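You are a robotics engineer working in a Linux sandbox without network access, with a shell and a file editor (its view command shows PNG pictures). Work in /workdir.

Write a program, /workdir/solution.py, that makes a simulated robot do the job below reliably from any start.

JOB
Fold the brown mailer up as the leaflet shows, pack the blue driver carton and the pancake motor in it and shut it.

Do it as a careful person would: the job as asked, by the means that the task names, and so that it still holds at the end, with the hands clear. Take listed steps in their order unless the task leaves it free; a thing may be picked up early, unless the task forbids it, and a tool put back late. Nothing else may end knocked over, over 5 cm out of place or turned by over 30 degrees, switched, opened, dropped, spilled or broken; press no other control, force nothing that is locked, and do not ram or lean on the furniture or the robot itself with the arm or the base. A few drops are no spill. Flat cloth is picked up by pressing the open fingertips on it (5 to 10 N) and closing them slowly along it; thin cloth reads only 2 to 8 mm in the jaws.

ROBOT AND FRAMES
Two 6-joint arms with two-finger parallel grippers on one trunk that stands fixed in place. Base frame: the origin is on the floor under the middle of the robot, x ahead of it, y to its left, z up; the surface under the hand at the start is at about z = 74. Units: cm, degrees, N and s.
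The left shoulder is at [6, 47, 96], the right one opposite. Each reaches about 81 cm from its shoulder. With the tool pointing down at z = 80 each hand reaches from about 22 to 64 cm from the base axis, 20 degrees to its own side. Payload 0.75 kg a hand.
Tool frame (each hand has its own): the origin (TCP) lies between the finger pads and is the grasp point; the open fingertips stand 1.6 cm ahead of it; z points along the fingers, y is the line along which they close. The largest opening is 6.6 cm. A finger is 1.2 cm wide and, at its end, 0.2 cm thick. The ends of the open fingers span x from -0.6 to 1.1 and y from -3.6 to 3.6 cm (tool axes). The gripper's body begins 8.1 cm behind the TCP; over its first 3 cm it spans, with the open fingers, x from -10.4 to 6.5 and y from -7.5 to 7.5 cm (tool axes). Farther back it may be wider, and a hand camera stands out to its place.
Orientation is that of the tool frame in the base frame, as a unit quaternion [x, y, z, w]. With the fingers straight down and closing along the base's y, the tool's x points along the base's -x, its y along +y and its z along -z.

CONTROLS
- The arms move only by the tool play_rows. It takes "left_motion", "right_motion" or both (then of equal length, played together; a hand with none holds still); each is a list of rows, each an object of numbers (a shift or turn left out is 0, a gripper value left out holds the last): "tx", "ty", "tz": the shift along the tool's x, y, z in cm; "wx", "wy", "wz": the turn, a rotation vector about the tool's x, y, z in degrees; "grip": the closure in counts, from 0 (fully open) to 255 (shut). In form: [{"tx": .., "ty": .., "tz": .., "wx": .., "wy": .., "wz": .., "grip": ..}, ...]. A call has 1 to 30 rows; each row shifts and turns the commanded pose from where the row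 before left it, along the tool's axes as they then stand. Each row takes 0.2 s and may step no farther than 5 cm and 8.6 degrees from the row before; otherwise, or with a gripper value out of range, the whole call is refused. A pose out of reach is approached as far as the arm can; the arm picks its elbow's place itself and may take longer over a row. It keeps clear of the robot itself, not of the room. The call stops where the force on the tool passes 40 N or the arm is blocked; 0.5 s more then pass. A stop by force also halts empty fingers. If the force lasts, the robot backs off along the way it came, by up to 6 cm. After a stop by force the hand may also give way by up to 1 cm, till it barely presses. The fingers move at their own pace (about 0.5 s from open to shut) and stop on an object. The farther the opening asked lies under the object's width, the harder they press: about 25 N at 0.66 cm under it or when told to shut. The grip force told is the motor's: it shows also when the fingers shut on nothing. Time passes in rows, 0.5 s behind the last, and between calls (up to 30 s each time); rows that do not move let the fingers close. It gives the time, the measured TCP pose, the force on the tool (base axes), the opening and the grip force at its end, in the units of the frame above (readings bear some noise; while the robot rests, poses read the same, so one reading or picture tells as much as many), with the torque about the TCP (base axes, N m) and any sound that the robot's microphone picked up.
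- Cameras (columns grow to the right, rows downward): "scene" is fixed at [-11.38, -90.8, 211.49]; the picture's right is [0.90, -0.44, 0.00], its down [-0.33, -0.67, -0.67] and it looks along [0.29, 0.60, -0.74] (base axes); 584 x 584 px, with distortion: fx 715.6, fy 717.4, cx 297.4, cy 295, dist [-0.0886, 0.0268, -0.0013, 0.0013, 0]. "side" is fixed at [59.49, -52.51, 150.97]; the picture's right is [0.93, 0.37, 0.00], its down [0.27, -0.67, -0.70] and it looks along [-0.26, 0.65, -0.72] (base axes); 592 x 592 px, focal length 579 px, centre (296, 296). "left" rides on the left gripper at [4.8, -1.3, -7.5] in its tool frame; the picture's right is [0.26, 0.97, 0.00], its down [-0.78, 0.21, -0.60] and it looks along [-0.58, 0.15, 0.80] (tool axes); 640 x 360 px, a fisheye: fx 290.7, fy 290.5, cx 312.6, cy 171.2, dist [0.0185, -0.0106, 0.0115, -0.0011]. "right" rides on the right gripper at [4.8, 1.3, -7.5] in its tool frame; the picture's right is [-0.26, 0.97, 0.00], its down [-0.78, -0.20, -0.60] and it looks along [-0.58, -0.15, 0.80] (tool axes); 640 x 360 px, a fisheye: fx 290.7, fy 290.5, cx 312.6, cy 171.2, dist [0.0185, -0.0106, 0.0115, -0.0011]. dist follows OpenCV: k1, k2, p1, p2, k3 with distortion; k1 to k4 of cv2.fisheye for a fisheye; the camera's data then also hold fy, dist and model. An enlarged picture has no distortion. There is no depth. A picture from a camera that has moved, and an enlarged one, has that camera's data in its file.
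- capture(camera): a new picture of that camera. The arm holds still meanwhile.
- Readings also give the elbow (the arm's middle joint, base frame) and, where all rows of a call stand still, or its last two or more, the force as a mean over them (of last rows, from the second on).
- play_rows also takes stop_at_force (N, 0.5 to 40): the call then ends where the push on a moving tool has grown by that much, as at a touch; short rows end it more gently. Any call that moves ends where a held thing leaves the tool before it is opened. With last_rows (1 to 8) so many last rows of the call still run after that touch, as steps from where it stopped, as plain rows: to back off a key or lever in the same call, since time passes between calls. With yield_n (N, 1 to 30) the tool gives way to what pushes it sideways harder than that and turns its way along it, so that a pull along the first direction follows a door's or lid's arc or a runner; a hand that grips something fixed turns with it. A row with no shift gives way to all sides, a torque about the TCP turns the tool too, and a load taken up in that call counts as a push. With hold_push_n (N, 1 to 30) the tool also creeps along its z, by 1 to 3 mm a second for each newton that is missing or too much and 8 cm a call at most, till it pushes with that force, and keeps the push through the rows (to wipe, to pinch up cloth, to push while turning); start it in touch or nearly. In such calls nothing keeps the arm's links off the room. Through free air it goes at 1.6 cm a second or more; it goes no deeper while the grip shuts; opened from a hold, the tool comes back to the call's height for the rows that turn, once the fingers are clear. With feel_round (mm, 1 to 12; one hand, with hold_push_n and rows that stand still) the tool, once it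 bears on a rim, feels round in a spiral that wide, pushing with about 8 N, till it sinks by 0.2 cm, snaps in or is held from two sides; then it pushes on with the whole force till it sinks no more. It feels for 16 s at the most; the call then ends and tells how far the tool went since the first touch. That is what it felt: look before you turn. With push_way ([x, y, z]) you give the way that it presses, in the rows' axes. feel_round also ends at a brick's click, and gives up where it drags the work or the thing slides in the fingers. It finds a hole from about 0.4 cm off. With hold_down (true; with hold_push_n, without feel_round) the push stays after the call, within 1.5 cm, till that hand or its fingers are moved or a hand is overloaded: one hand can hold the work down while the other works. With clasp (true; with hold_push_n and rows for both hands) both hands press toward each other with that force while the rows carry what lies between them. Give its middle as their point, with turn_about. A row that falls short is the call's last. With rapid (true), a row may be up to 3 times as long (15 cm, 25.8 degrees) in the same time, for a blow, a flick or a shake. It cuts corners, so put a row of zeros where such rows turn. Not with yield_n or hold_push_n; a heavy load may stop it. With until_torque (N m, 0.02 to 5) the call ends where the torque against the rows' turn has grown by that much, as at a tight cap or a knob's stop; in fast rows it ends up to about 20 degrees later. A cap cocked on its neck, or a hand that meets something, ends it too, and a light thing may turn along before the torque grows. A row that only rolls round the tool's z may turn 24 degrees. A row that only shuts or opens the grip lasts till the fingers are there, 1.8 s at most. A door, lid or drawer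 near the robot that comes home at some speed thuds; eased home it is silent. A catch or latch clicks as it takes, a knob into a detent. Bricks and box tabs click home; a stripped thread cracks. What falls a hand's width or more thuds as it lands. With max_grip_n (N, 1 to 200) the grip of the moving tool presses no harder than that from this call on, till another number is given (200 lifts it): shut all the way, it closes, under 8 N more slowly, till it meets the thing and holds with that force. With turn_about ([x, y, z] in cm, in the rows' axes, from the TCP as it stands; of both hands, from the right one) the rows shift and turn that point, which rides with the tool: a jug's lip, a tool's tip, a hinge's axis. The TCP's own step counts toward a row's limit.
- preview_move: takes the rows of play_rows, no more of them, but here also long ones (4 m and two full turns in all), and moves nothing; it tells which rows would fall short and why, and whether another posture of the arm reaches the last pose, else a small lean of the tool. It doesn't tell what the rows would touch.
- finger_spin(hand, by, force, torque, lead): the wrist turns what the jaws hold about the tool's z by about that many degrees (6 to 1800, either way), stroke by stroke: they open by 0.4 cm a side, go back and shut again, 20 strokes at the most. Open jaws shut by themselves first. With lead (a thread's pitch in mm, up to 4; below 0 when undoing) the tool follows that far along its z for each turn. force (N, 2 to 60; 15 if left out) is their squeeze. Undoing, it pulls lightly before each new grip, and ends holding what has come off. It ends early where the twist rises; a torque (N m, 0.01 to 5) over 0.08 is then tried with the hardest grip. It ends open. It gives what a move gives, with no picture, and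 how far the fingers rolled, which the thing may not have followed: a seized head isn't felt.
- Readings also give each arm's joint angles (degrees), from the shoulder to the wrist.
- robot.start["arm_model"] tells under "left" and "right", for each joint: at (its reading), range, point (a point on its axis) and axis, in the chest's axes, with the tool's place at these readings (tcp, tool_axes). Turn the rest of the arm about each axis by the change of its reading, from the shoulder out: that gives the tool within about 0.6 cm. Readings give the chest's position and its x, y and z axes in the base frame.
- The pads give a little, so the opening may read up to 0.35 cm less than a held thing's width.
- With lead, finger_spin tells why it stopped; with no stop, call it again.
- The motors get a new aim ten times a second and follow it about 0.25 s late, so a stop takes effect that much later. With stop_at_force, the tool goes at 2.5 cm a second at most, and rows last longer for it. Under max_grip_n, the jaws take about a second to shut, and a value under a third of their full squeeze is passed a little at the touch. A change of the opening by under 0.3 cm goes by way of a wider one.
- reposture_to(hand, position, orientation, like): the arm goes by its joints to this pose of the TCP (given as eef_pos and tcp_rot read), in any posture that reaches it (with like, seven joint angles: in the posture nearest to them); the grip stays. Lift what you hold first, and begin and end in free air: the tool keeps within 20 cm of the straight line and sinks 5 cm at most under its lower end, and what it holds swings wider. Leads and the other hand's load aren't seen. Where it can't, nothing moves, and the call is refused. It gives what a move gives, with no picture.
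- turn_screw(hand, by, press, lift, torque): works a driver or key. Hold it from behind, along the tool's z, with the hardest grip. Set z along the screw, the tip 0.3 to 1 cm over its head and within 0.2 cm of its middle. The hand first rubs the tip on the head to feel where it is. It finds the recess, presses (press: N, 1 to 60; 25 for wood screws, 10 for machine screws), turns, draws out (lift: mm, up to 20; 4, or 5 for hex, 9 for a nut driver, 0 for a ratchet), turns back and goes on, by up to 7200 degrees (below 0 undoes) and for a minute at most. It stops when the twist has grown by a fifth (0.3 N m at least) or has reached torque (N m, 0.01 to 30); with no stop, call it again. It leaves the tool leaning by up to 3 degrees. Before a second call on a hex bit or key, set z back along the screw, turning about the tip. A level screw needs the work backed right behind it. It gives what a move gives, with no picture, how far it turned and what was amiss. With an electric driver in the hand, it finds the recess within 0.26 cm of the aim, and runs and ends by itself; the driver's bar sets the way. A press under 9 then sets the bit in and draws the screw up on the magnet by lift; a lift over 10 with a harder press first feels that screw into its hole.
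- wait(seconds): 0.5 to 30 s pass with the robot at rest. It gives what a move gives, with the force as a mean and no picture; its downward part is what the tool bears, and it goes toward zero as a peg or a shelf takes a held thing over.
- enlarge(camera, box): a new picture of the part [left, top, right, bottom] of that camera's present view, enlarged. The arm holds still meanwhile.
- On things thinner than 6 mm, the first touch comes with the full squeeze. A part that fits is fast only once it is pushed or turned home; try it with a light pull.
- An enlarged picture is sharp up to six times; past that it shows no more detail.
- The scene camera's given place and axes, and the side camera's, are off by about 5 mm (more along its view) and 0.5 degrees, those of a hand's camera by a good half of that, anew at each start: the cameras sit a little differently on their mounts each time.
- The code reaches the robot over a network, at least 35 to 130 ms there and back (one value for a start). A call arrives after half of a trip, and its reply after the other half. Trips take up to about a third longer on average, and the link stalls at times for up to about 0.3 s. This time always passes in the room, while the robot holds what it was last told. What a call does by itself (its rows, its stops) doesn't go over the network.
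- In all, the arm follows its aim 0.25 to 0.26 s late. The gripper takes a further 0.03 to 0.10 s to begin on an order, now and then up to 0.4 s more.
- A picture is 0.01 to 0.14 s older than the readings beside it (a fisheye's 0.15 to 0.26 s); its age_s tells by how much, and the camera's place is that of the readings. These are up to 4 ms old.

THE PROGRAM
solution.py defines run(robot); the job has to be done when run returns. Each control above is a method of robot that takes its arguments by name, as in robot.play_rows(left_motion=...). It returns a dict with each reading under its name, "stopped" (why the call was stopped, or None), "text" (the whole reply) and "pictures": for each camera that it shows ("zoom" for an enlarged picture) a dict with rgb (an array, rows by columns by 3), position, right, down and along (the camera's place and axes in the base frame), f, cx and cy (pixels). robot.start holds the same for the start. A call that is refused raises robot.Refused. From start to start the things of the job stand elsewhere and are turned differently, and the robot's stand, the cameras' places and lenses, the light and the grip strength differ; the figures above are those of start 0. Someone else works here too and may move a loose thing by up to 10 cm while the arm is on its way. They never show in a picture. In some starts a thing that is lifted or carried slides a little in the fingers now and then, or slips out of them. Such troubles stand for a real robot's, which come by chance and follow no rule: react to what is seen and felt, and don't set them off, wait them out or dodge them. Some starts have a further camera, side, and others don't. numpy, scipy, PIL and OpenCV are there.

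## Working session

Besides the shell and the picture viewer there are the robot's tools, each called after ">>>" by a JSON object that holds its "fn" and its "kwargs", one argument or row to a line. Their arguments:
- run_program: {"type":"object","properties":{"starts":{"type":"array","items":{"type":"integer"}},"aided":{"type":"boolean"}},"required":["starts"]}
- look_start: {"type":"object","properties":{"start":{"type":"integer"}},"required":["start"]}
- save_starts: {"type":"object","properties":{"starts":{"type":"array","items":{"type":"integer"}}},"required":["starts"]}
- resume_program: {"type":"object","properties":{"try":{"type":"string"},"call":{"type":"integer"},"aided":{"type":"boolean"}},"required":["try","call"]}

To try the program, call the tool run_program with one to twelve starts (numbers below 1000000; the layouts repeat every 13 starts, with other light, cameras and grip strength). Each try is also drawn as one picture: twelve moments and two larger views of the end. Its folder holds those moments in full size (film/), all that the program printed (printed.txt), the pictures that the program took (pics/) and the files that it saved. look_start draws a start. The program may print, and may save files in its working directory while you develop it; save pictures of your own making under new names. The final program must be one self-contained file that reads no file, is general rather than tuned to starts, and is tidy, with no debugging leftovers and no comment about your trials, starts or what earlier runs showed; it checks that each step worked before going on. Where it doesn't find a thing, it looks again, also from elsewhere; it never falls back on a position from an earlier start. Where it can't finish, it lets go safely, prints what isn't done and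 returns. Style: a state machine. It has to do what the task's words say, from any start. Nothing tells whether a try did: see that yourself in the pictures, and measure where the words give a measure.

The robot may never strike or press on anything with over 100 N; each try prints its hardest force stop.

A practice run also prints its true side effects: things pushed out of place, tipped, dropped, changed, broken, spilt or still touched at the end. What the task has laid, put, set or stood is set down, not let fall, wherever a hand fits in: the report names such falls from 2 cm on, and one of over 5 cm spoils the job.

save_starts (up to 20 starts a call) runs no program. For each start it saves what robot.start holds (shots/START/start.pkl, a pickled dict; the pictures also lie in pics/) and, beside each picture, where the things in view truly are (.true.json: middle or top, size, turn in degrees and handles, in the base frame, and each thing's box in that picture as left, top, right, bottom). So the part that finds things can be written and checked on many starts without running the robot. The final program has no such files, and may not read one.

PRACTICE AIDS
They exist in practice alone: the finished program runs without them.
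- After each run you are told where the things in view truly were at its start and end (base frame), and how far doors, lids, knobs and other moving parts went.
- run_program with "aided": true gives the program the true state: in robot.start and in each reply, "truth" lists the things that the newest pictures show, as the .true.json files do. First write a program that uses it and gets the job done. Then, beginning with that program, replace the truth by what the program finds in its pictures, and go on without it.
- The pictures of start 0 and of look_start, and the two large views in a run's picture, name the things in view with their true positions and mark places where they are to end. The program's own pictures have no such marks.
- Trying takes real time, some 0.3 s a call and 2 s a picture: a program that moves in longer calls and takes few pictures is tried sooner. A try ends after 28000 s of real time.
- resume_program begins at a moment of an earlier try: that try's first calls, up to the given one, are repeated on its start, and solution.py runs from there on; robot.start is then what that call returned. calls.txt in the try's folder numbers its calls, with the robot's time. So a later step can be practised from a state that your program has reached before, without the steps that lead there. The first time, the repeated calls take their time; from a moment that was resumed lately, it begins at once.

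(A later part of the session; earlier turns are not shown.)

```bash
cd /workdir && cat src/40_job.py
```

```text
# ---------------------------------------------------------------- the handwork

INSIDE = tilt(20, 8, 90)
CARRY = tilt(0, 8, 180)


class Hands(Eyes):
    """Each method makes one fold or move and leaves the hands free of it; the state machine looks and judges."""

    def press(self, hand, point, attitude, force, tip=TIP):
        """Set the tip down from just above the point and bear on it. Gives the height at which it stands."""
        self.go(hand, self.way(hand, point + 0.7 * UP, attitude, tip), 2, free=True)
        self.go(hand, [self.way(hand, point, attitude, tip), self.way(hand, point, attitude, tip, push=-force * UP)], 0.4, rest=1)
        self.show(f'pressed {self.where(hand, tip)}', (hand,))  #D
        return self.where(hand, tip)[2]

    def lift(self, hands, by):
        goals = {hand: self.arms[hand].goal for hand in hands}
        self.move({hand: [Way(goal.p + 0.3 * UP, goal.R), Way(goal.p + by * UP, goal.R)] for hand, goal in goals.items()}, 1.5, free=True)
        self.holder = None if self.holder in hands else self.holder

    def hold(self, hand, spot, attitude, brace=0, above=9):
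        """Pin the card to the table with shut fingertips, braced by brace newtons along u."""
        self.travel({hand: self.way(hand, vec(*spot, above), attitude, grip=SHUT)})
        self.press(hand, vec(*spot, CARD), attitude, 15)
        if brace:
            self.go(hand, self.way(hand, (*spot, CARD), attitude, push=(brace, 0, -15)))
        self.holder = hand
        self.box.angles["floor"] = 0

    def enter(self, hand):
        """Pin the floor between the standing walls."""
        self.travel({hand: self.way(hand, (-1.2, 24, 13), INSIDE, grip=SHUT)})
        self.hold(hand, (-1.2, 3.3), INSIDE, above=11)

    def leave(self):
        hand, self.holder = self.holder, None
        u, v, _ = self.where(hand)
        self.go(hand, [self.way(hand, point, INSIDE) for point in ((u, v, 0.8), (u, v, 10), (-1.2, 24, 13))], free=True)

    def let_go(self):
        """Set down what a hand still carries, clear of the mailer. Then draw both hands out along their fingers and raise them."""
        thing, self.load, self.holder = self.load, None, None
        if thing and self.arms[thing.hand].gap > 1:
            u, v, _ = self.where(thing.hand)
            if abs(v) < 16:
                self.go(thing.hand, [self.way(thing.hand, (u, out, 9), CARRY) for out in (v, 24)], free=True)
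            self.put_aside(thing, self.arms[thing.hand].pose[0][:2])
        paths = {}
        for hand, arm in self.arms.items():
            p, R = arm.pose
            out = p - 9 * R[:, 2] * (p[2] < TABLE + 26)
            paths[hand] = [Way(p - back * R[:, 2], R, closure(min(WIDE, arm.gap + 1))) for back in (0.2, 0.4, 0.6)]
            paths[hand] += [Way(out, R), Way(vec(*out[:2], max(out[2], TABLE + 27)), R)]
        self.move(paths, 1.5, free=True, max_grip_n=200)

    def drag(self, place):
        """Slide the blank by fingertips pressed on both side flaps."""
        def both(*spots):
            return {hand: [self.way(hand, spot[hand], tilt(12, -3), grip=SHUT) for spot in spots] for hand in HANDS}

        def above(z):
            return dict.fromkeys(HANDS, vec(1.5, 19.5, CARD + z))

        self.travel(both(above(10)))
        self.move(both(above(0.7)), 2, free=True)
        self.move(both(above(0)), 0.4, rest=4, hold_push_n=6)
        stuck = {hand: vec(*self.where(hand)[:2], CARD) for hand in HANDS}
        start, steps = self.box.place, []
        for share in (0.25, 0.5, 0.75, 1):
            self.box.place = start + share * (place - start)
            steps.append(both(stuck))
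        self.move({hand: [step[hand][0] for step in steps] for hand in HANDS}, 0.35, rest=2, hold_push_n=6)
        beyond = {hand: stuck[hand] + np.clip(stuck[hand] - self.where(hand), -1.5, 1.5) * (1, 1, 0) for hand in HANDS}
        self.show(f'dragged {beyond["left"]-stuck["left"]} {beyond["right"]-stuck["right"]}')  #D
        self.move(both(beyond, beyond, beyond, stuck), 0.2, hold_push_n=6)
        self.lift(HANDS, 6)

    def shove(self, place):
        """Slide the folded box between fingertips that clasp its side walls."""
        def clasp(out, z=3.2, force=0):
            return {hand: self.claw(hand, 10 + out, z, 58, 0, inward=force) for hand in HANDS}

        self.travel(clasp(12, 11))
        self.move(clasp(1), 2, free=True)
        steps, start = [clasp(0), clasp(0, force=7)], self.box.place
        for share in (0.25, 0.5, 0.75, 1):
            self.box.place = start + share * (place - start)
            steps.append(clasp(0, force=7))
        self.move({hand: [step[hand] for step in steps + [clasp(0), clasp(1)]] for hand in HANDS}, 0.3)
        self.move(clasp(12, 11), free=True)

    def hook(self, hand, pivot, axis, edge, heading, follow, force):
        """Start a flat flap by friction: a fingertip slides along the table into its edge, pushes on it and goes up.

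        Gives the poses along the flap's arc, in which the hand turns with it for follow degrees.
        """
        pivot, outward, edge = vec(*pivot, 0), vec(cos(heading), sin(heading), 0), vec(*edge, 0)
        attitude, finger = turn(8 * np.cross(UP, outward)) @ tilt(spin=heading - 88), pad(WIDE)
        start = edge + 0.9 * outward

        def raised(angle, push, out=0):
            Q = turn(axis * angle)
            return self.way(hand, pivot + Q @ (edge + out * outward - pivot), turn(axis * min(angle, follow)) @ attitude, finger,
                            push=Q @ (min(1, angle / 15) * UP / 5 - outward) * push)

        self.travel({hand: self.way(hand, start + 5 * UP, attitude, finger, OPEN)})
        edge[2] = self.press(hand, start, attitude, 3, finger)
        self.go(hand, [self.way(hand, edge, attitude, finger, push=-down * UP - inward * outward)
                       for down, inward in ((4, 5), (4, 9), (12, 4), (7, force), (0, force))], 0.2)
        self.show(f'at edge {self.where(hand, finger)}', (hand,))  #D
        edge[:2] += outward[:2] * np.clip((self.where(hand, finger) - edge) @ outward, -0.3, 0.6)
        self.go(hand, raised(np.degrees(2 / np.linalg.norm(np.cross(axis, edge - pivot))), force), 0.25)
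        self.show(f'started {self.where(hand, finger)}', (hand,))  #D
        return raised

    def crease_back(self):
        """Bend the back wall a little, by the lid's wing, so that the lid stays off the table."""
        self.hold("right", (0, -0.5), tilt(25, 14), brace=3)
        raised = self.hook("left", (5.9, 0), PANELS["back"].axis, (22.65, 9.9), 19.5, 90, 8)
        self.go("left", [raised(a, 7) for a in (12, 18, 24, 29, 33)], 0.6, rest=12)
        self.show('top', ("left",))  #D
        self.go("left", [raised(24, 4), raised(14, 2), raised(10, 0, 1), raised(24, 0, 2)], 1.5, free=True)
        self.lift(["right"], 8)
        self.box.angles["back"] = 6

    def under_lid(self, angle, v=6.5, along=0):
        """The open left hand straddling the tuck's edge, on its way round the back wall's crease."""
        lean = [np.interp(angle, (0, 100, 150), ends) for ends in ((60, 60, 46), (0, 0, -28), (0, -80, -90))]
        point = vec(5.9 + 19.5 * cos(angle), v, 19.5 * sin(angle))
        return self.way("left", point, tilt(*lean), pad(WIDE), OPEN, along * vec(-sin(angle), 0, cos(angle)))

    def lift_lid(self, top):
        """Bend the back wall by the lid from below, while the other hand pins the floor."""
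        low = max(1.2, self.box.angles["back"] - 8)
        self.travel({"left": self.under_lid(low + 15, 15)})
        self.hold("right", (-1, 0), tilt(30, 8))
        self.go("left", [self.under_lid(low, 11), self.under_lid(low)], 1.5, free=True)
        self.go("left", [self.under_lid(a, along=1.3) for a in np.linspace(low + 10, top, 6)], 2, rest=10)
        self.go("left", [self.under_lid(a) for a in np.linspace(top - 10, 0.75 * top - 23, 4)], 2, free=True)
        self.box.angles["back"] = 0.65 * (top - 27)

    def deepen_back(self):
        self.lift_lid(51)
        self.go("left", [self.under_lid(10), self.under_lid(10, 13)], 2, free=True)
        self.lift(HANDS, 8)

    def raise_front(self):
        """Pressing the raised lid down rocks the blank's front off the table; a finger goes under and brings the wall round."""
        hand, finger = "right", pad(-WIDE)

        def arc(angle, r, along=0):
            attitude = tilt(np.interp(angle, (70, 150), (6, 28)), np.interp(angle, (0, 40, 100, 150), (20, 22, 10, 2)), -90)
            return self.way(hand, vec(-5.9 - r * cos(angle), 7, r * sin(angle)), attitude, finger, OPEN, along * vec(sin(angle), 0, cos(angle)))

        bend, front = self.box.angles["back"], self.box.angles["front"]
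        spot, attitude = vec(3, -3, CARD), tilt(40, -14)
        if front < 20:
            self.travel({hand: arc(20, 7.6), "left": self.way("left", (14, 2, 3 + 9 * sin(bend)), tilt(15, 5), grip=SHUT)})
            self.go("left", self.way("left", (14, 2, 1 + 8 * sin(bend)), tilt(15, 5)), free=True)
            self.go("left", [self.way("left", (14, 2, CARD), tilt(15, 5), push=-f * UP) for f in (0, 6)], 0.6)
            reach = 6.2 - 8.4 * sin(min(bend, 13) - 2.3)
            self.go(hand, [arc(3, 6.6), arc(3, reach)], 1, rest=1)
            self.show(f'under {self.where(hand, finger)}')  #D
            self.lift(["left"], 6)
            self.go("left", self.way("left", spot + 5 * UP, attitude))
            start = [arc(8, min(reach, 5.3), 3), arc(22, 5.1, 4), arc(40, 5.1, 4)]
        else:
            self.travel({hand: arc(front - 15, 10), "left": self.way("left", spot + 9 * UP, attitude, grip=SHUT)})
            start = [arc(front - 15, 5.2), arc(front, 5.2, 3)]
        self.go("left", self.way("left", spot + 1.5 * UP, attitude), free=True)
        self.go("left", [self.way("left", spot, attitude, push=-8 * UP), self.way("left", spot, attitude, push=(-2, 0, -15))], 0.4)
        self.go(hand, start, 0.5)
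        self.go(hand, [arc(a, 5.2, 4.5) for a in np.linspace(max(55, front + 10), 130, 7)], 1)
        self.go(hand, [arc(139, 5.2, 6), arc(147, 5.2, 8)], 0.5)
        self.call("wait", seconds=5)
        self.show(f'bent {self.where(hand, finger)}')  #D
        self.go(hand, [arc(a, 5.2) for a in (140, 125, 110, 95, 80, 72)] + [arc(76, 11)], 1.2, free=True)
        self.lift(["left"], 8)
        self.box.angles.update({"floor": 14, "back": 15, "front": 86, "left front ear": -20, "right front ear": -20})

    def pin_flap(self):
        self.hold("right", (0, 15), tilt(45))

    def raise_back(self):
        """Carry the lid over. The holding hand has to make room for it on the way."""
        hand, arc, bend = "left", self.under_lid, self.box.angles["back"]
        if bend < 25:
            self.lift_lid(66)
            self.lift(["right"], 2)
            self.go("right", self.way("right", (0, 15, 2), tilt(45)), free=True)
            self.press("right", vec(0, 15, CARD), tilt(45), 15)
            self.holder = "right"
        else:
            self.travel({hand: arc(bend + 7, 15)})
            self.go(hand, [arc(bend - 8, 11), arc(bend - 8)], 1.5, free=True)
            self.pin_flap()
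        self.go(hand, [arc(a, along=min(1.3, (a - 30) / 30)) for a in np.linspace(max(35, bend), 100, 7)], 2)
        self.go(hand, [arc(a, along=1.4) for a in np.linspace(110, 146, 5)], 2)
        self.call("wait", seconds=5)
        self.show('over')  #D
        self.go(hand, [arc(a) for a in np.linspace(135, 72, 7)] + [arc(72, 19)], 3, free=True)
        self.box.angles.update(back=76, lid=4)

    def overbend_back(self):
        """Press the back wall far over from behind, so that it springs back no farther than upright."""
        hand = "left"

        def arc(angle, force=0, r=5.4, v=2):
            lean = [np.interp(angle, (75, 100, 150), ends) for ends in ((25, 25, 10), (-56, -42, -20))]
            point = self.box.spot("back", 5.9 + r, v, -CARD / 2, back=angle)
            slope = np.interp(angle, (80, 135), (35, 80))
            return self.way(hand, point, tilt(*lean, -30), grip=SHUT, push=-force * vec(cos(slope), 0, sin(slope)))

        bend = self.box.angles["back"]
        if not self.holder:
            self.pin_flap()
        self.travel({hand: [self.way(hand, (6, 24, 20), tilt(25, -20, -40), grip=SHUT), arc(bend - 18, 0, 15, 20)]})
        self.go(hand, [arc(bend - 18, 0, 15), arc(bend - 16)], 3, free=True)
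        self.go(hand, [arc(a, f) for a, f in ((85, 1), (100, 3), (115, 4), (130, 6))], 0.6)
        self.go(hand, [arc(a, f) for a, f in ((140, 10), (152, 14))], 0.4)
        self.call("wait", seconds=5)
        self.show(f'over {self.where(hand)}')  #D
        self.go(hand, [arc(a, f) for a, f in ((140, 3), (125, 1), (110, 0), (95, 0), (72, 0))], 0.8)
        self.go(hand, [arc(65, 0, 15), arc(65, 0, 15, 20)], 3, free=True)
        self.travel({hand: self.way(hand, (6, 24, 20), tilt(25, -20, -40))})
        self.lift(["right"], 6)
        self.box.angles.update({"back": 84, "left back ear": -12, "right back ear": -12})

    def fold_ear(self, hand, wall):
        """Sweep an ear round with shut fingers, well past the square, so that it stays about square."""
        ear, m = f"left {wall} ear", 1 if wall == "back" else -1

        def arc(angle, along=0, clear=0, aside=0):
            point, ahead = (self.box.spot(ear, m * 9.6, 13.8, z, **{ear: angle}) for z in (-CARD, 1 - CARD))
            push = along * (ahead - point)
            point += clear * vec(m * cos(max(0, angle)), sin(max(0, angle)), 0) + aside * vec(0, 1, 0.25)
            attitude = tilt(63, np.interp(angle, (0, 150), (-5, 15)), -72) if m > 0 else tilt(63, -12, -85)
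            return self.way(hand, point, attitude, grip=SHUT, push=push)

        start = self.box.angles[f"{hand} {wall} ear"]
        clear = 2 - 1.3 * sin(min(0, start))
        self.travel({hand: arc(start, 0, clear, 8)})
        self.go(hand, arc(start, 0, clear), 2, free=True)
        self.go(hand, [arc(a, 1.7) for a in np.linspace(start + 8, 152, 11)], 1)
        self.call("wait", seconds=4)
        self.show('bent')  #D
        self.go(hand, [arc(130), arc(105), arc(80), arc(72, aside=1), arc(72, aside=10)], 2, free=True)
        self.box.angles[f"{hand} {wall} ear"] = 86

    def crease_side(self, hand):
        """Bend the inner wall up a little, so that a finger can get under the side flap."""
        raised = self.hook(hand, (0, 16.48), vec(1, 0, 0), (0.4, 23.0), 90, 0, 12)
        self.go(hand, [raised(24, 12), raised(34, 12), raised(44, 11), raised(53, 10)], 0.25, rest=8)
        self.show('top', (hand,))  #D
        self.go(hand, [raised(42, 8), raised(30, 4), raised(28, 0, 1), raised(35, 0, 6)], 0.6, free=True)
        self.box.angles[hand + " inner"] = 24

    def square(self, hand, wall):
        """Nudge a wall upright again from outside, the back one by the lid's wing: folding its ears has opened it."""
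        m, r, v, attitude, over = (1, 13.3, 12, tilt(70, -15), 96) if wall == "back" else (-1, 4.5, 8.4, tilt(50), 90)

        def arc(angle, v=v):
            return self.way(hand, (m * (6.5 + r * cos(angle)), v, r * sin(angle)), attitude, grip=SHUT)

        start, station = min(65, self.box.angles[wall] - 18), self.way(hand, (m * 9, 21, 9), attitude, grip=SHUT)
        self.travel({hand: station})
        self.go(hand, [arc(start, v + 5), arc(start)], 3, free=True)
        self.go(hand, [arc(start + 15), arc(over)], r / 8, rest=2)
        self.go(hand, [arc(80), arc(65)], r / 10)
        self.go(hand, [arc(60, v + 5), station], 3, free=True)
        self.box.angles[wall] = 87

    def claw(self, hand, v, z, out=62, gap=3.2, down=0, inward=0):
        """The hand that works on a side wall from outside; v and z place its outer finger."""
        return self.way(hand, (-0.6, v, z), tilt(out, 6), pad(-gap), closure(gap), vec(0, -inward, -down))

    def roll_side(self, hand):
        """One hand raises the side flap and backs it, the other rolls the inner wall down till its tabs click."""
        roller = other(hand)

        def outside(*pose, **push):
            return self.claw(hand, *pose, **push)

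        def inside(v, z, outward=0, down=0):
            return self.way(roller, (-0.9, -v, z), tilt(29, 9, 90), TIP + (0.5, 0, 0), push=(0, -outward, -down))

        self.travel({hand: outside(26, 10, 50, 0)})
        self.go(hand, [outside(24, 1.6, 50, 0), outside(21.5, 1.2, 50, 0)], 2, free=True)
        self.go(hand, [outside(18.7, 1.4, 50, 0), outside(17.4, 3.6, 55, 0), outside(15.9, 5.9, 58, 0), outside(13.3, 7.9), outside(10, 9),
                       outside(7.6, 8.6), outside(8.2, 7.3, down=5)], 0.8)
        self.peek('up')  #D
        self.holder = None
        self.go(roller, [self.way(roller, (-1.2, 3.3, z), INSIDE) for z in (0.6, 4)] + [inside(0, 10), inside(6.2, 9.8)], 2, free=True)
        self.move({hand: [outside(8.2, 7.3, down=5), outside(8.2, 7, down=8), outside(8.3, 6.9, down=8, inward=2),
                          outside(8.3, 6.9, down=8, inward=5), outside(8.3, 6.9, down=5, inward=8)],
                   roller: [inside(6.2, 6.5, 0, 3), inside(6.3, 4.8, 1, 3), inside(7.2, 3.1, 2, 3), inside(8.3, 2.1, 5, 3), inside(9, 1.5, 8, 3)]},
                  0.4, rest=3)
        self.move({hand: outside(8.3, 6.9, down=3, inward=5), roller: inside(9, 0.75, 6, 15)}, 0.3, rest=3)
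        self.peek('rolled')  #D
        self.go(hand, [outside(8.6, 7.8), outside(11, 9), outside(11, 9, gap=0)], 1.5)
        self.seat_side(hand, 58, [inside(9, 1.3, 4), inside(9, 1.3, 10)])
        self.go(roller, [inside(8.4, 1), inside(6.5, 2), inside(2, 9), self.way(roller, (-1.2, 4, 13), INSIDE), self.way(roller, (-1.2, 24, 14), INSIDE)], 2, free=True)
        self.seat_side(hand, 50)
        self.box.angles.update({hand + " outer": 90, hand + " top": 93, hand + " inner": 86, hand + " front ear": 90, hand + " back ear": 90})

    def seat_side(self, hand, out, nudge=()):
        """Press on the wall's top, which drives the tabs into the floor. Till they click, the other hand nudges the wall's foot."""
        def pressing(*forces):
            return [self.claw(hand, 8.6, 6.8, out, 0, down) for down in forces]

        self.go(hand, self.claw(hand, 8.6, 8, out, 0), 1.5, free=True)
        self.go(hand, pressing(10, 25), 0.4, rest=10)
        for _ in range(2):
            if nudge and self.heard.count("click") < 2:
                self.show('no click')  #D
                self.move({hand: pressing(12, 9), other(hand): nudge}, 0.3, rest=3)
                self.go(hand, pressing(25), 0.4, rest=8)
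        self.show('seated')  #D
        self.go(hand, [self.claw(hand, v, z, out, 0) for v, z in ((8.6, 7.2), (10, 9), (22, 11))], 2, free=True)

    def pick(self, thing, place):
        """Take a close look at the thing, grip it across its width and raise it a little."""
        hand = thing.hand
        for _ in range(4):
            seen = find(self.downward(hand, place, 25), thing)
            print("hover", thing.name, place, seen)  #D
            if seen is not None and np.linalg.norm(seen[:2] - place[:2]) < 3.5:
                break
            place = self.search(thing) if seen is None else seen
        else:
            raise Trouble(f"the {thing.name} isn't seen from close by")
        R = rz(seen[2] + 180) @ CARRY

        def over(z, grip=None):
            return Way(vec(*seen[:2], TABLE + z) - R @ TIP, R, grip)

        self.travel({hand: over(4, OPEN)})
        self.go(hand, over(0.4), 1.2, rest=1)
        if self.arms[hand].pose[0][2] > over(1.1).p[2]:
            raise Trouble(f"a finger came down on the {thing.name}")
        self.load = thing
        self.go(hand, over(0.4, SHUT), rest=4, max_grip_n=20)
        self.check_grip(thing)
        self.go(hand, over(2.4), 1, free=True)
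        self.check_grip(thing)

    def check_grip(self, thing):
        print("gap", self.arms[thing.hand].gap)  #D
        if not -0.6 < self.arms[thing.hand].gap - thing.width < 0.3:
            raise Trouble(f"the {thing.name} isn't held well")

    def put_aside(self, thing, at):
        hand, R = thing.hand, rz(180) @ CARRY
        self.go(hand, [Way(vec(*at, TABLE + z) - R @ TIP, R) for z in (2.4, 0.4)], 2)
        self.load = None
        self.go(hand, self.arms[hand].goal._replace(grip=OPEN), rest=2)
        self.go(hand, Way(self.arms[hand].goal.p + 10 * UP, R), free=True, max_grip_n=200)

    def put_in(self, thing):
        """Set the thing down in this hand's half of the mailer."""
        hand = thing.hand

        def at(v, z, grip=None):
            return self.way(hand, (-0.4, v, z), CARRY, grip=grip)

        self.travel({hand: at(27, 3)})
        self.check_grip(thing)
        self.go(hand, [at(17, 9), at(3.2, 9)], 3, free=True)
        self.go(hand, at(3.2, CARD + 0.45), 1.5)
        self.show(f'down {self.arms[hand].gap}', (hand,))  #D
        self.load = None
        self.go(hand, at(3.2, CARD + 0.45, closure(thing.width + 0.8)), rest=3)
        self.go(hand, [at(3.2, 3), at(3.2, 9.5), at(24, 12)], 3, free=True, max_grip_n=200)

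    def on_lid(self, v, ahead, r=8.0):
        """The point r up the lid and ahead of its middle plane."""
        return self.box.spot("lid", 12.23 + r, v, ahead)

    def straddle(self, hand, first, second, attitude):
        """The pose with one pad's end at the first point and the other plumb with the second, leaning like attitude."""
        z, span = attitude[:, 2], second - first
        span[2] = -span[:2] @ z[:2] / z[2]
        y = unit(span) * np.sign(span @ attitude[:, 1])
        gap = min(WIDE, np.linalg.norm(span))
        return self.way(hand, first + unit(span) * gap / 2, np.column_stack([np.cross(y, z), y, z]), grip=closure(gap))

    def turn_wings(self):
        """Both hands at once: one finger backs the lid from the front while the other brings the wing round."""
        def turning(hand, angle, up=0):
            v, ahead, back = (np.interp(angle, (0, 60, 108), ends) for ends in ((7.0, 6.4, 5.2), (0.7, 0.8, 0.7), (25, 33, 33)))
            second = self.box.spot("left wing", 20.23, 12.7, np.interp(angle, (0, 80), (-1.3, -0.6)), left_wing=angle)
            pose = self.straddle(hand, self.on_lid(v, ahead + max(0, -angle / 25)), second, tilt(10, back, 20))
            return pose._replace(p=pose.p + up * UP)

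        def both(*steps):
            return {hand: [turning(hand, *step) for step in steps] for hand in HANDS}

        self.travel({hand: self.way(hand, (-1, 22, 26), tilt(0, 20, -15), grip=OPEN) for hand in HANDS})
        self.move(both((-18, 11), (-18,)), 2, free=True)
        self.move(both((0,), (20,), (40,), (60,), (80,), (95,), (108,)), 0.6)
        self.call("wait", seconds=3)
        self.peek('turned')  #D
        self.move(both((90,), (70,), (50,), (35,), (35, 11)), 1.5, free=True)
        self.box.angles.update({hand + " wing": 56 for hand in HANDS})

    def pinch_wings(self):
        """Squeeze each wing far over against the lid, so that it springs back no farther than square."""
        def pinching(hand, angle, slack=0, out=0):
            second = self.box.spot("left wing", 19.5, 12.7, np.interp(angle, (90, 150), (-0.6, -0.15)), left_wing=angle) + (-slack, out, 0.8 * out)
            first = vec(self.on_lid(0, np.interp(angle, (90, 120), (-0.8, -0.15)), 7.3)[0], *second[1:])
            return self.straddle(hand, first, second, tilt(45, 0, 90))

        def both(*steps):
            return {hand: [pinching(hand, *step) for step in steps] for hand in HANDS}

        start = min(58, *(self.box.angles[hand + " wing"] - 12 for hand in HANDS))
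        self.travel(both((start, 0, 12)))
        self.move(both((start,)), 2, free=True)
        self.move(both((70,), (90,), (110,), (130,), (145,), (160,)), 0.6)
        self.call("wait", seconds=5)
        self.peek('pinched')  #D
        self.move(both((160, 0.8), (140, 0.4), (120, 0.4), (100, 0.4), (85, 0.4), (80, 3)), 0.4, rest=3)
        self.peek('opened')  #D
        self.move(both((80, 3, 12)), 2, free=True)
        self.box.angles.update({hand + " wing": 92 for hand in HANDS})

    def behind(self, hand, off=0, v=5.5, force=0):
        """Shut fingertips behind the back wall, so that the mailer can't slide away."""
        return self.way(hand, self.box.spot("back", 11, v, -0.5 - off), tilt(48, -32), grip=SHUT, push=(-force, 0, 0))

    def crease_tuck(self):
        """Pinch the tuck from above and turn it about its crease."""
        hand, stop = HANDS
        upright, start = self.box.angles["back"] + self.box.angles["lid"] - 90, self.box.angles["tuck"]

        def turned(angle, gap=0, push=0, off=0):
            point = self.box.spot("tuck", 23.65 + 1.2, -3.5, tuck=angle)
            return self.way(hand, point, ry(-angle - upright) @ tilt(22, 0, -90), grip=closure(gap), push=(push, 0, -push / 2), off=off)

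        self.travel({stop: self.behind(stop, 2, 22)})
        self.travel({hand: turned(start, 4, off=8)})
        self.move({hand: turned(start, 4), stop: [self.behind(stop, 1.5), self.behind(stop)]}, 2, free=True)
        self.go(hand, turned(start), rest=3)
        self.move({hand: [turned(a, push=3) for a in np.linspace(start + 15, 98, 6)], stop: self.behind(stop, force=2)}, 1)
        self.call("wait", seconds=4)
        self.peek('turned')  #D
        self.move({hand: [turned(75, push=2), turned(52)], stop: self.behind(stop)}, 1.5)
        self.go(hand, [turned(52, 3), turned(50, 3, off=1), turned(50, 3, off=8)], 1.5, free=True)
        self.go(stop, [self.behind(stop, 2), self.behind(stop, 2, 22)], free=True)
        self.box.angles["tuck"] = 51

    def tuck_in(self):
        """Press the tuck in with one finger, pinch it against the lid, and carry both over till the tuck is behind the front wall."""
        (hand, stop), v = HANDS, -3.5

        def corner(lid, tuck, slack=WIDE, along=0, ahead=0, up=0):
            """along pushes toward the lid's crease, ahead round it."""
            attitude = tilt(np.interp(lid, (10, 50), (26, 18)), np.interp(lid, (5, 60), (-6, 25)), -90)
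            front = self.box.spot("tuck", 23.65 + np.interp(tuck, (70, 105), (4.3, 3.6)), v, -0.25, lid=lid, tuck=tuck)
            crease, below, lower = (self.box.spot("lid", u, v, z, lid=lid) for u, z in ((23.65, -0.15), (23.65, 0.85), (22.65, -0.15)))
            across, below = attitude[:, 1], below - crease
            gap = min(WIDE, (crease - front) @ below / (across @ below) + slack)
            return self.way(hand, front + across * gap / 2 + up * UP, attitude, grip=closure(gap), push=along * (lower - crease) + ahead * below)

        def both(*steps):
            poses = [corner(*step) for step in steps]
            return {hand: poses, stop: [self.behind(stop, 0, 4.5, max(1, pose.push @ self.box.axes[:, 0])) for pose in poses]}

        def on_top(lid, r, back, gap, down):
            """The rear finger on the lid; as the hand rights itself, the front one rises clear of the front wall."""
            return self.way(hand, self.box.spot("lid", 12.23 + r, v, -0.15, lid=lid), tilt(18, back, -90), pad(gap), closure(gap), -down * UP)

        lid, tuck = self.box.angles["lid"], self.box.angles["tuck"]
        self.travel({stop: self.behind(stop, 2, 22)})
        self.travel({hand: corner(lid, tuck, up=6)})
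        self.move({hand: corner(lid, tuck, up=1), stop: [self.behind(stop, 1.5), self.behind(stop)]}, 2, free=True)
        self.move(both((lid, tuck), *[(lid, a, WIDE, np.interp(a, (tuck, tuck + 40), (1, 6))) for a in np.linspace(tuck + 8, 110, 5)]), 0.5, rest=2)
        self.peek('pressed in')  #D
        self.move(both((lid, 110, 0.6, 6), (lid + 2, 113, -0.3, 5)), 0.3, rest=2)
        self.peek('pinched')  #D
        self.box.angles["back"] = 90
        self.move(both(*[(a, 113, -0.4, np.interp(a, (30, 60), (5, 2.5)), 2) for a in np.linspace(lid + 6, 70, 7)]), 0.5, rest=1)
        self.peek('70')  #D
        self.move({hand: [on_top(71, 7, 12, 4.7, 3), on_top(72, 7.2, 2, 5.2, 3), on_top(74, 7.4, 0, 6, 3)], stop: self.behind(stop, 1.5)}, 0.3)
        self.peek('righted')  #D
        self.go(hand, [on_top(78, 7.6, 0, WIDE, 4), on_top(88, 7.6, 2, WIDE, 9)], 0.4, rest=4)
        self.peek('88')  #D
        self.go(stop, self.behind(stop, 2, 22), free=True)
        self.lift([hand], 10)
        self.box.angles.update(lid=85, tuck=92)

    def press_lid(self):
        hand = "left"

        def on_top(lid, force=0, up=0):
            return self.way(hand, self.box.spot("lid", 21.8, 0, -0.15, lid=lid) + up * UP, tilt(18, 10, -90), grip=SHUT, push=-force * UP)

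        lid = self.box.angles["lid"]
        self.travel({hand: on_top(lid, up=5)})
        self.go(hand, on_top(lid, up=1), 2, free=True)
        self.go(hand, [on_top(lid, 3), on_top(87, 8), on_top(91, 13)], 0.4, rest=10)
        self.show('lid')  #D
        self.lift([hand], 10)
        self.box.angles.update(lid=90, tuck=89)
```

```bash
cd /workdir && cat src/00_head.py src/10_arm.py src/20_mailer.py
```

```text
import re
from collections import Counter, namedtuple

import cv2
import numpy as np
from scipy.spatial.transform import Rotation

TABLE = 74.0
HANDS = ("left", "right")
SIGN = {"left": 1, "right": -1}
OPEN, SHUT = 0, 255


class Trouble(Exception):
    """A step did not work out."""


class GiveUp(Exception):
    """A step has been tried too often."""


# ---------------------------------------------------------------- geometry

def vec(*a):
    return np.array(a, float)


def unit(v):
    v = np.asarray(v, float)
    return v / np.linalg.norm(v)


def turn(v):
    """Rotation matrix of a rotation vector in degrees."""
    return cv2.Rodrigues(np.radians(np.asarray(v, float)))[0]


def turn_of(R):
    return np.degrees(Rotation.from_matrix(R).as_rotvec())


def rx(a):
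    return turn((a, 0, 0))


def ry(a):
    return turn((0, a, 0))


def rz(a):
    return turn((0, 0, a))


def cos(a):
    return np.cos(np.radians(a))


def sin(a):
    return np.sin(np.radians(a))


def wrap(a):
    return (a + 180) % 360 - 180


def skew(v):
    return np.array([[0, -v[2], v[1]], [v[2], 0, -v[0]], [-v[1], v[0], 0]])


DOWN = np.diag([-1.0, 1.0, -1.0])
UP = vec(0, 0, 1)


# ---------------------------------------------------------------- the arms

UPPER_ARM, FOREARM, HAND, KINK = 30.594, 30.0, 20.0, 11.31
FINGER_END = 1.6
SOFTNESS = vec(0.7, 0.2, 0.22, 1.2, 0.5, 3.0)  # degrees for each N m
LIMITS = np.array([[-175, -104, 2, -175, -105, -175], [175, 70, 178, 175, 126, 175]], float)


def shoulder(hand):
    return vec(6, 47 * SIGN[hand], 96)


def links(hand, q):
    """TCP pose, joint axes and points on these axes for joint angles q."""
    m = -SIGN[hand]
    waist = rz(m * q[0])
    fore = waist @ ry(q[1] + q[2])
    rolled = fore @ rz(m * q[3])
    R = rolled @ ry(q[4]) @ rz(m * q[5])
    top = shoulder(hand)
    elbow = top + UPPER_ARM * waist @ vec(sin(q[1] + KINK), 0, cos(q[1] + KINK))
    wrist = elbow + FOREARM * fore[:, 2]
    axes = np.array([m * UP, waist[:, 1], waist[:, 1], m * fore[:, 2], rolled[:, 1], m * R[:, 2]])
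    return wrist + HAND * R[:, 2], R, axes, np.array([top, top, elbow, wrist, wrist, wrist])


def forward(hand, q):
    return links(hand, q)[:2]


def inverse(hand, p, R, near=None):
    m = -SIGN[hand]
    w = p - HAND * R[:, 2] - shoulder(hand)
    heading = np.degrees(np.arctan2(w[1], w[0]))
    bend = np.arccos(np.clip((w @ w - UPPER_ARM ** 2 - FOREARM ** 2) / (2 * UPPER_ARM * FOREARM), -1, 1))
    lean = np.arctan2(np.hypot(w[0], w[1]), w[2]) - np.arctan2(FOREARM * np.sin(bend), UPPER_ARM + FOREARM * np.cos(bend))
    lean, bend = np.degrees(lean) - KINK, np.degrees(bend) + KINK
    M = (rz(heading) @ ry(lean + bend)).T @ R
    a, b, c = np.degrees([np.arctan2(M[1, 2], M[0, 2]), np.arccos(np.clip(M[2, 2], -1, 1)), np.arctan2(M[2, 1], -M[2, 0])])
    if near is None:
        return vec(m * heading, lean, bend, m * a, b, m * c)
    both = [vec(m * heading, lean, bend, m * (a + k), s * b, m * (c + k)) for k, s in ((0, 1), (180, -1))]
    for q in both:
        q[[3, 5]] = near[[3, 5]] + wrap(q[[3, 5]] - near[[3, 5]])
    return min(both, key=lambda q: np.abs(q - near).sum())


def jacobian(hand, q):
    """TCP shift (cm) and turn (degrees) per degree of each joint."""
    p, _, axes, points = links(hand, q)
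    return np.vstack([np.radians(np.cross(axes, p - points)).T, axes.T])


def weight(hand, q):
    """Rough torque of gravity on each joint, in N m."""
    _, R, axes, pts = links(hand, q)
    masses = ((0.8, 0.25 * pts[0] + 0.75 * pts[2], 2), (0.9, (pts[2] + pts[3]) / 2, 3), (1.0, pts[3] + 8 * R[:, 2], 5))
    torque = np.zeros(6)
    for kg, at, n in masses:
        torque[:n] -= 0.0981 * kg * np.cross(axes[:n], at - pts[:n])[:, 2]
    return torque


def true_pose(hand, q, cal):
    """Where the tool really is for joint readings q. cal: joint offsets, camera mount, flex, base."""
    p, R = forward(hand, q + joint_error(hand, q, cal))
    Q = turn(cal[18:21])
    return shoulder(hand) + Q @ (p - shoulder(hand)) + cal[15:18], Q @ R


def joint_error(hand, q, cal):
    return cal[:6] + weight(hand, q) * vec(0, cal[12], cal[13], cal[14], cal[14], 0)


Way = namedtuple("Way", "p R grip push", defaults=(None, np.zeros(3)))


class Arm:
    """One arm: its calibration, and a learnt model of how its soft joints trail their command."""

    def __init__(self, hand, reading):
        self.hand = hand
        self.cal = np.zeros(21)
        self.read(reading)
        self.lag = vec(0.1, 0.17, 0.23, 0.21, 0.27, 0.1, 0.08, 0.055, 0.14, 0.065, 0.45)
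        self.cov = np.diag(np.r_[np.zeros(6), np.full(6, 0.06), 0.015, 0.02, 0.02, 0.03, 0.2] ** 2)
        self.restart(0.5)

    def read(self, reading):
        self.tcp = vec(*reading[self.hand + "_eef_pos"]), Rotation.from_quat(reading[self.hand + "_tcp_rot"]).as_matrix()
        self.q = inverse(self.hand, *self.tcp, vec(*reading[self.hand + "_joint angles"])[[0, 1, 3, 4, 5, 6]])
        self.gap = reading[self.hand + "_finger_gap"]
        self.force = vec(*reading[self.hand + "_wrist_force"])

    @property
    def pose(self):
        return true_pose(self.hand, self.q, self.cal)

    @property
    def goal(self):
        return Way(*true_pose(self.hand, self.q_goal, self.cal), None, self.push)

    def restart(self, doubt):
        """Guess the commanded pose of the arm at rest, to within doubt."""
        self.way, self.run = np.zeros(6), np.zeros(6)
        self.command, self.q_goal, self.push = forward(self.hand, self.q - self.trail(self.q) @ self.lag), self.q, np.zeros(3)
        self.cov[:6] = 0
        self.cov[:, :6] = 0
        self.cov[:6, :6] = np.eye(6) * doubt ** 2

    def joints(self, p, R, near=None):
        """The joint readings at which the tool really has this pose."""
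        Q, top = turn(self.cal[18:21]), shoulder(self.hand)
        q = inverse(self.hand, top + Q.T @ (p - self.cal[15:18] - top), Q.T @ R, near)
        return q - joint_error(self.hand, q, self.cal)

    def trail(self, q):
        """Joint lag as a linear function of self.lag: friction, its growth with load, and sag."""
        g = weight(self.hand, q)
        M = np.zeros((6, 11))
        M[:, :6] = -np.diag(self.way)
        M[1, 6], M[2, 7] = -self.way[1] * abs(g[1]), -self.way[2] * abs(g[2])
        M[1, 8], M[2, 9], M[3, 10], M[4, 10] = g[1:5]
        return M

    def row(self, q, push):
        """The row that brings the joints to q in spite of their lag, pushing with this force at the fingertips."""
        step = q - self.q_goal
        self.way = np.clip(self.way + step / 0.08, -1, 1)
        self.run = np.where(step * self.run < 0, 0, self.run) + step
        self.q_goal, self.push = q, push
        p, R, axes, points = links(self.hand, q)
        wind_up = SOFTNESS * (np.cross(axes, p + FINGER_END * R[:, 2] - points) @ push) / 100
        (p0, R0), (p1, R1) = self.command, forward(self.hand, q - self.trail(q) @ self.lag + wind_up)
        shift, spin = R0.T @ (p1 - p0), turn_of(R0.T @ R1)
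        shift, spin = shift / max(1, np.linalg.norm(shift) / 4.95), spin / max(1, np.linalg.norm(spin) / 8.5)
        self.command = p0 + R0 @ shift, R0 @ turn(spin)
        carry = np.eye(17)
        carry[:3, 3:6] = -np.radians(skew(R0 @ shift))
        self.cov = carry @ self.cov @ carry.T
        return dict(zip(("tx", "ty", "tz", "wx", "wy", "wz"), map(float, np.r_[shift, spin])))

    def learn(self, far_out):
        """Kalman update of the commanded pose and the lag from a reading taken in the air.

        Near the work, a reading that is far off is put down to a touch and left aside.
        """
        q = inverse(self.hand, *self.command, self.q)
        M, J = self.trail(q), jacobian(self.hand, self.q)
        p, R = forward(self.hand, q + M @ self.lag)
        miss = np.r_[self.tcp[0] - p, turn_of(self.tcp[1] @ R.T)]
        if np.linalg.norm(miss[:3]) > 0.8:
            if not far_out and np.trace(self.cov[:3, :3]) < 0.3:
                return
            self.cov[:6, :6] += np.eye(6) * (miss @ miss)
        H = np.hstack([np.eye(6), J @ M])
        spread = np.where(np.abs(self.run) > 0.3, 0.14, 0.4)
        noise = J @ np.diag(spread ** 2) @ J.T + np.diag(vec(0.02, 0.02, 0.02, 0.08, 0.08, 0.08) ** 2)
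        self.cov[:6, :6] += np.eye(6) * 0.02 ** 2
        K = self.cov @ H.T @ np.linalg.inv(H @ self.cov @ H.T + noise)
        x = K @ miss
        self.cov = (np.eye(17) - K @ H) @ self.cov
        self.command = self.command[0] + x[:3], turn(x[3:6]) @ self.command[1]
        self.lag = self.lag + x[6:]

    def leg(self, q, push, end, swing):
        """The joints along the way from q to end, as a function of the share gone, and that way's size."""
        p, R = true_pose(self.hand, q, self.cal)
        shift, spin = end.p - p, turn_of(R.T @ end.R)
        if swing:
            step = self.joints(end.p, end.R) - q

            def along(s, near=None):
                now = q + s * step
                for _ in range(4):
                    now[:3] += np.linalg.solve(jacobian(self.hand, now)[:3, :3], p + s * shift - true_pose(self.hand, now, self.cal)[0])
                return now, push + s * (end.push - push)

            turns = [forward(self.hand, along(s)[0])[1] for s in np.linspace(0, 1, 6)]
            rate = 5 * max(np.linalg.norm(turn_of(a.T @ b)) for a, b in zip(turns, turns[1:]))
            return along, (np.linalg.norm(shift), max(rate, np.abs(step).max() / 1.5))
        size = max(np.linalg.norm(shift), np.linalg.norm(end.push - push) / 10), np.linalg.norm(spin)
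        return lambda s, near: (self.joints(p + s * shift, R @ turn(s * spin), near), push + s * (end.push - push)), size


class Rig:
    """Both arms, moved through waypoints given as true poses."""

    def __init__(self, robot):
        self.robot = robot
        self.arms = {hand: Arm(hand, robot.start) for hand in HANDS}
        self.heard = ""
        self.load = None

    def call(self, name, **arguments):
        reply = getattr(self.robot, name)(**arguments)
        if "left_eef_pos" in reply:
            for arm in self.arms.values():
                arm.read(reply)
        self.heard += " ".join(line for line in reply["text"].split("\n") if "click" in line)
        return reply

    def move(self, paths, speed=3.0, free=False, swing=False, rest=0, **options):
        """Play waypoint lists, in step for both hands.

        speed is in cm a row. free: it ends in the air, so the lag can be learnt. swing: the wrist turns by its joints.
        """
        paths = {hand: path if isinstance(path, list) else [path] for hand, path in paths.items()}
        tracks = {hand: [(self.arms[hand].q_goal, self.arms[hand].push, None)] for hand in paths}
        count = max(map(len, paths.values()))
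        for i in range(count):
            ends = {hand: path[min(i, len(path) - 1)] for hand, path in paths.items()}
            legs = {hand: self.arms[hand].leg(*tracks[hand][-1][:2], end, swing) for hand, end in ends.items()}
            length = max(max(cm / speed, degrees / min(7, 2 + 3 * speed)) for _, (cm, degrees) in legs.values())
            shares = list(np.linspace(0, 1, max(1, int(np.ceil(length))) + 1)[1:])
            if free and i == count - 1 and speed > 1 and length > 0.5:
                shares[-1:] = [1 - k / len(shares) for k in (0.35, 0.12, 0)]
            for hand, (along, _) in legs.items():
                for s in shares:
                    tracks[hand].append(along(s, tracks[hand][-1][0]) + (ends[hand].grip,))
        self.play({hand: track[1:] + track[-1:] * rest for hand, track in tracks.items()}, options)
        for hand in paths:
            if "hold_push_n" in options:
                self.arms[hand].cov[:3, :3] += np.eye(3)
        for attempt in range(3 * free):
            for hand in paths:
                self.arms[hand].learn(swing)
            astray = [hand for hand in paths if np.linalg.norm(self.arms[hand].pose[0] - self.arms[hand].goal.p) > 0.5]
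            if not astray or attempt == 2:
                break
            print("astray", astray, [self.arms[hand].pose[0] - self.arms[hand].goal.p for hand in astray])  #D
            self.play({hand: tracks[hand][-1:] * 2 for hand in astray}, options)

    def play(self, tracks, options):
        """Send the steps of a move. A row that falls short ends a call, and so does card that slides in the fingers; then the rest is sent again."""
        while any(tracks.values()):
            motion, commands = {hand + "_motion": [] for hand in tracks}, {hand: [] for hand in tracks}
            for hand, track in tracks.items():
                for q, push, grip in track[:30]:
                    motion[hand + "_motion"].append(dict(self.arms[hand].row(q, push), **({} if grip is None else {"grip": int(grip)})))
                    commands[hand].append(self.arms[hand].command)
            reply = self.call("play_rows", **motion, **options)
            stop, short = reply["stopped"] or "", dict(re.findall(r"(left|right) hand out of reach.*?row (\d+)", reply["text"]))
            done = min(map(int, [30, *short.values(), *re.findall(r"row (\d+)", stop)]))
            for hand in tracks:
                self.arms[hand].command = commands[hand][:done][-1]
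            for hand in HANDS if stop else short:
                self.arms[hand].restart(1.0)
            if "left the tool" in stop and self.load:
                thing, self.load = self.load, None
                raise Trouble(f"the {thing.name} has slipped out")
            if stop and "left the tool" not in stop:
                raise Trouble(stop.split(";")[0])
            tracks = {hand: track[done:] for hand, track in tracks.items()}


# ---------------------------------------------------------------- the mailer
# Its own axes: u runs from the front wall to the lid, v to the left, z up from the table.

CARD = 0.3
Panel = namedtuple("Panel", "parent pivot axis outline")


def cut_blank():
    panels = {}

    def add(name, parent, pivot, axis, outline):
        panels[name] = Panel(parent, vec(*pivot, 0), vec(*axis, 0), np.array(outline, float))

    def both_halves(half):
        return half + [(u, -v) for u, v in half[::-1] if v]

    add("floor", None, (5.9, 0), (0, 1), both_halves([(-5.9, 9.83), (5.9, 9.83)]))
    add("front", "floor", (-5.9, 0), (0, 1), both_halves([(-5.9, 9.48), (-12.19, 9.48), (-12.19, 1.05), (-11.45, 0.74), (-11.14, 0)]))
    add("back", "floor", (5.9, 0), (0, -1), both_halves([(5.9, 9.48), (12.23, 9.48)]))
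    add("lid", "back", (12.23, 0), (0, -1), both_halves([(12.23, 8.72), (23.65, 8.72)]))
    add("tuck", "lid", (23.65, 0), (0, -1), both_halves([(23.65, 8.27), (27.4, 8.27), (28.4, 8.0), (29.1, 7.3), (29.38, 6.3)]))
    ear = [(6.23, 9.48), (12.03, 9.48), (11.82, 12.55), (10.4, 15.08), (6.65, 15.08), (6.23, 14.62)]
    inner = [(5.68, 16.82), (5.35, 23.0), (4.28, 23.0), (4.1, 23.33), (2.2, 23.33), (2.03, 23.0)]
    wing = [(12.48, 8.72), (23.07, 8.72), (21.15, 14.15), (17.35, 14.15), (15.4, 12.9), (13.8, 11.5), (12.8, 10.05)]
    for side, m in SIGN.items():
        for name, parent, v, outline in (
                ("front ear", "front", 9.48, [(-u, v) for u, v in ear]),
                ("back ear", "back", 9.48, ear),
                ("outer", "floor", 9.83, [(-6.05, 9.83), (6.05, 9.83), (6.05, 16.14), (-6.05, 16.14)]),
                ("top", side + " outer", 16.14, [(-5.68, 16.14), (5.68, 16.14), (5.68, 16.82), (-5.68, 16.82)]),
                ("inner", side + " top", 16.82, inner + [(-u, v) for u, v in inner[::-1]]),
                ("wing", "lid", 8.72, wing)):
            add(side + " " + name, parent, (0, m * v), (m, 0), [(u, m * w) for u, w in outline])
    return panels


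PANELS = cut_blank()
HINGES = list(PANELS)


class Mailer:
    """The mailer's place on the table and the angles of its creases (0 is flat). The floor's angle is how far it has rocked back."""

    def __init__(self, x, y, yaw, angles=None):
        self.place = vec(x, y, yaw)
        self.angles = {**dict.fromkeys(HINGES, 0.0), **(angles or {})}

    def copy(self, **angles):
        return Mailer(*self.place, {**self.angles, **angles})

    @property
    def axes(self):
        return rz(self.place[2])

    def point(self, u, v, z):
        return vec(*self.place[:2], TABLE) + self.axes @ vec(u, v, z)

    def frames(self):
        """For each panel the turn and shift that take it from the flat blank to where it is."""
        frames = {}
        for name, panel in PANELS.items():
            R, t = frames[panel.parent] if panel.parent else (self.axes, self.point(0, 0, CARD / 2))
            Q = turn(panel.axis * self.angles[name])
            frames[name] = R @ Q, t + R @ (panel.pivot - Q @ panel.pivot)
        return frames

    def spot(self, name, u, v, z=0, **angles):
        """Where, in the mailer's axes, the point u, v, z of a flat panel has got to, or would with other angles."""
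        R, t = Mailer(0, 0, 0, {**self.angles, **{key.replace("_", " "): a for key, a in angles.items()}}).frames()[name]
        return R @ vec(u, v, z) + t - TABLE * UP
```

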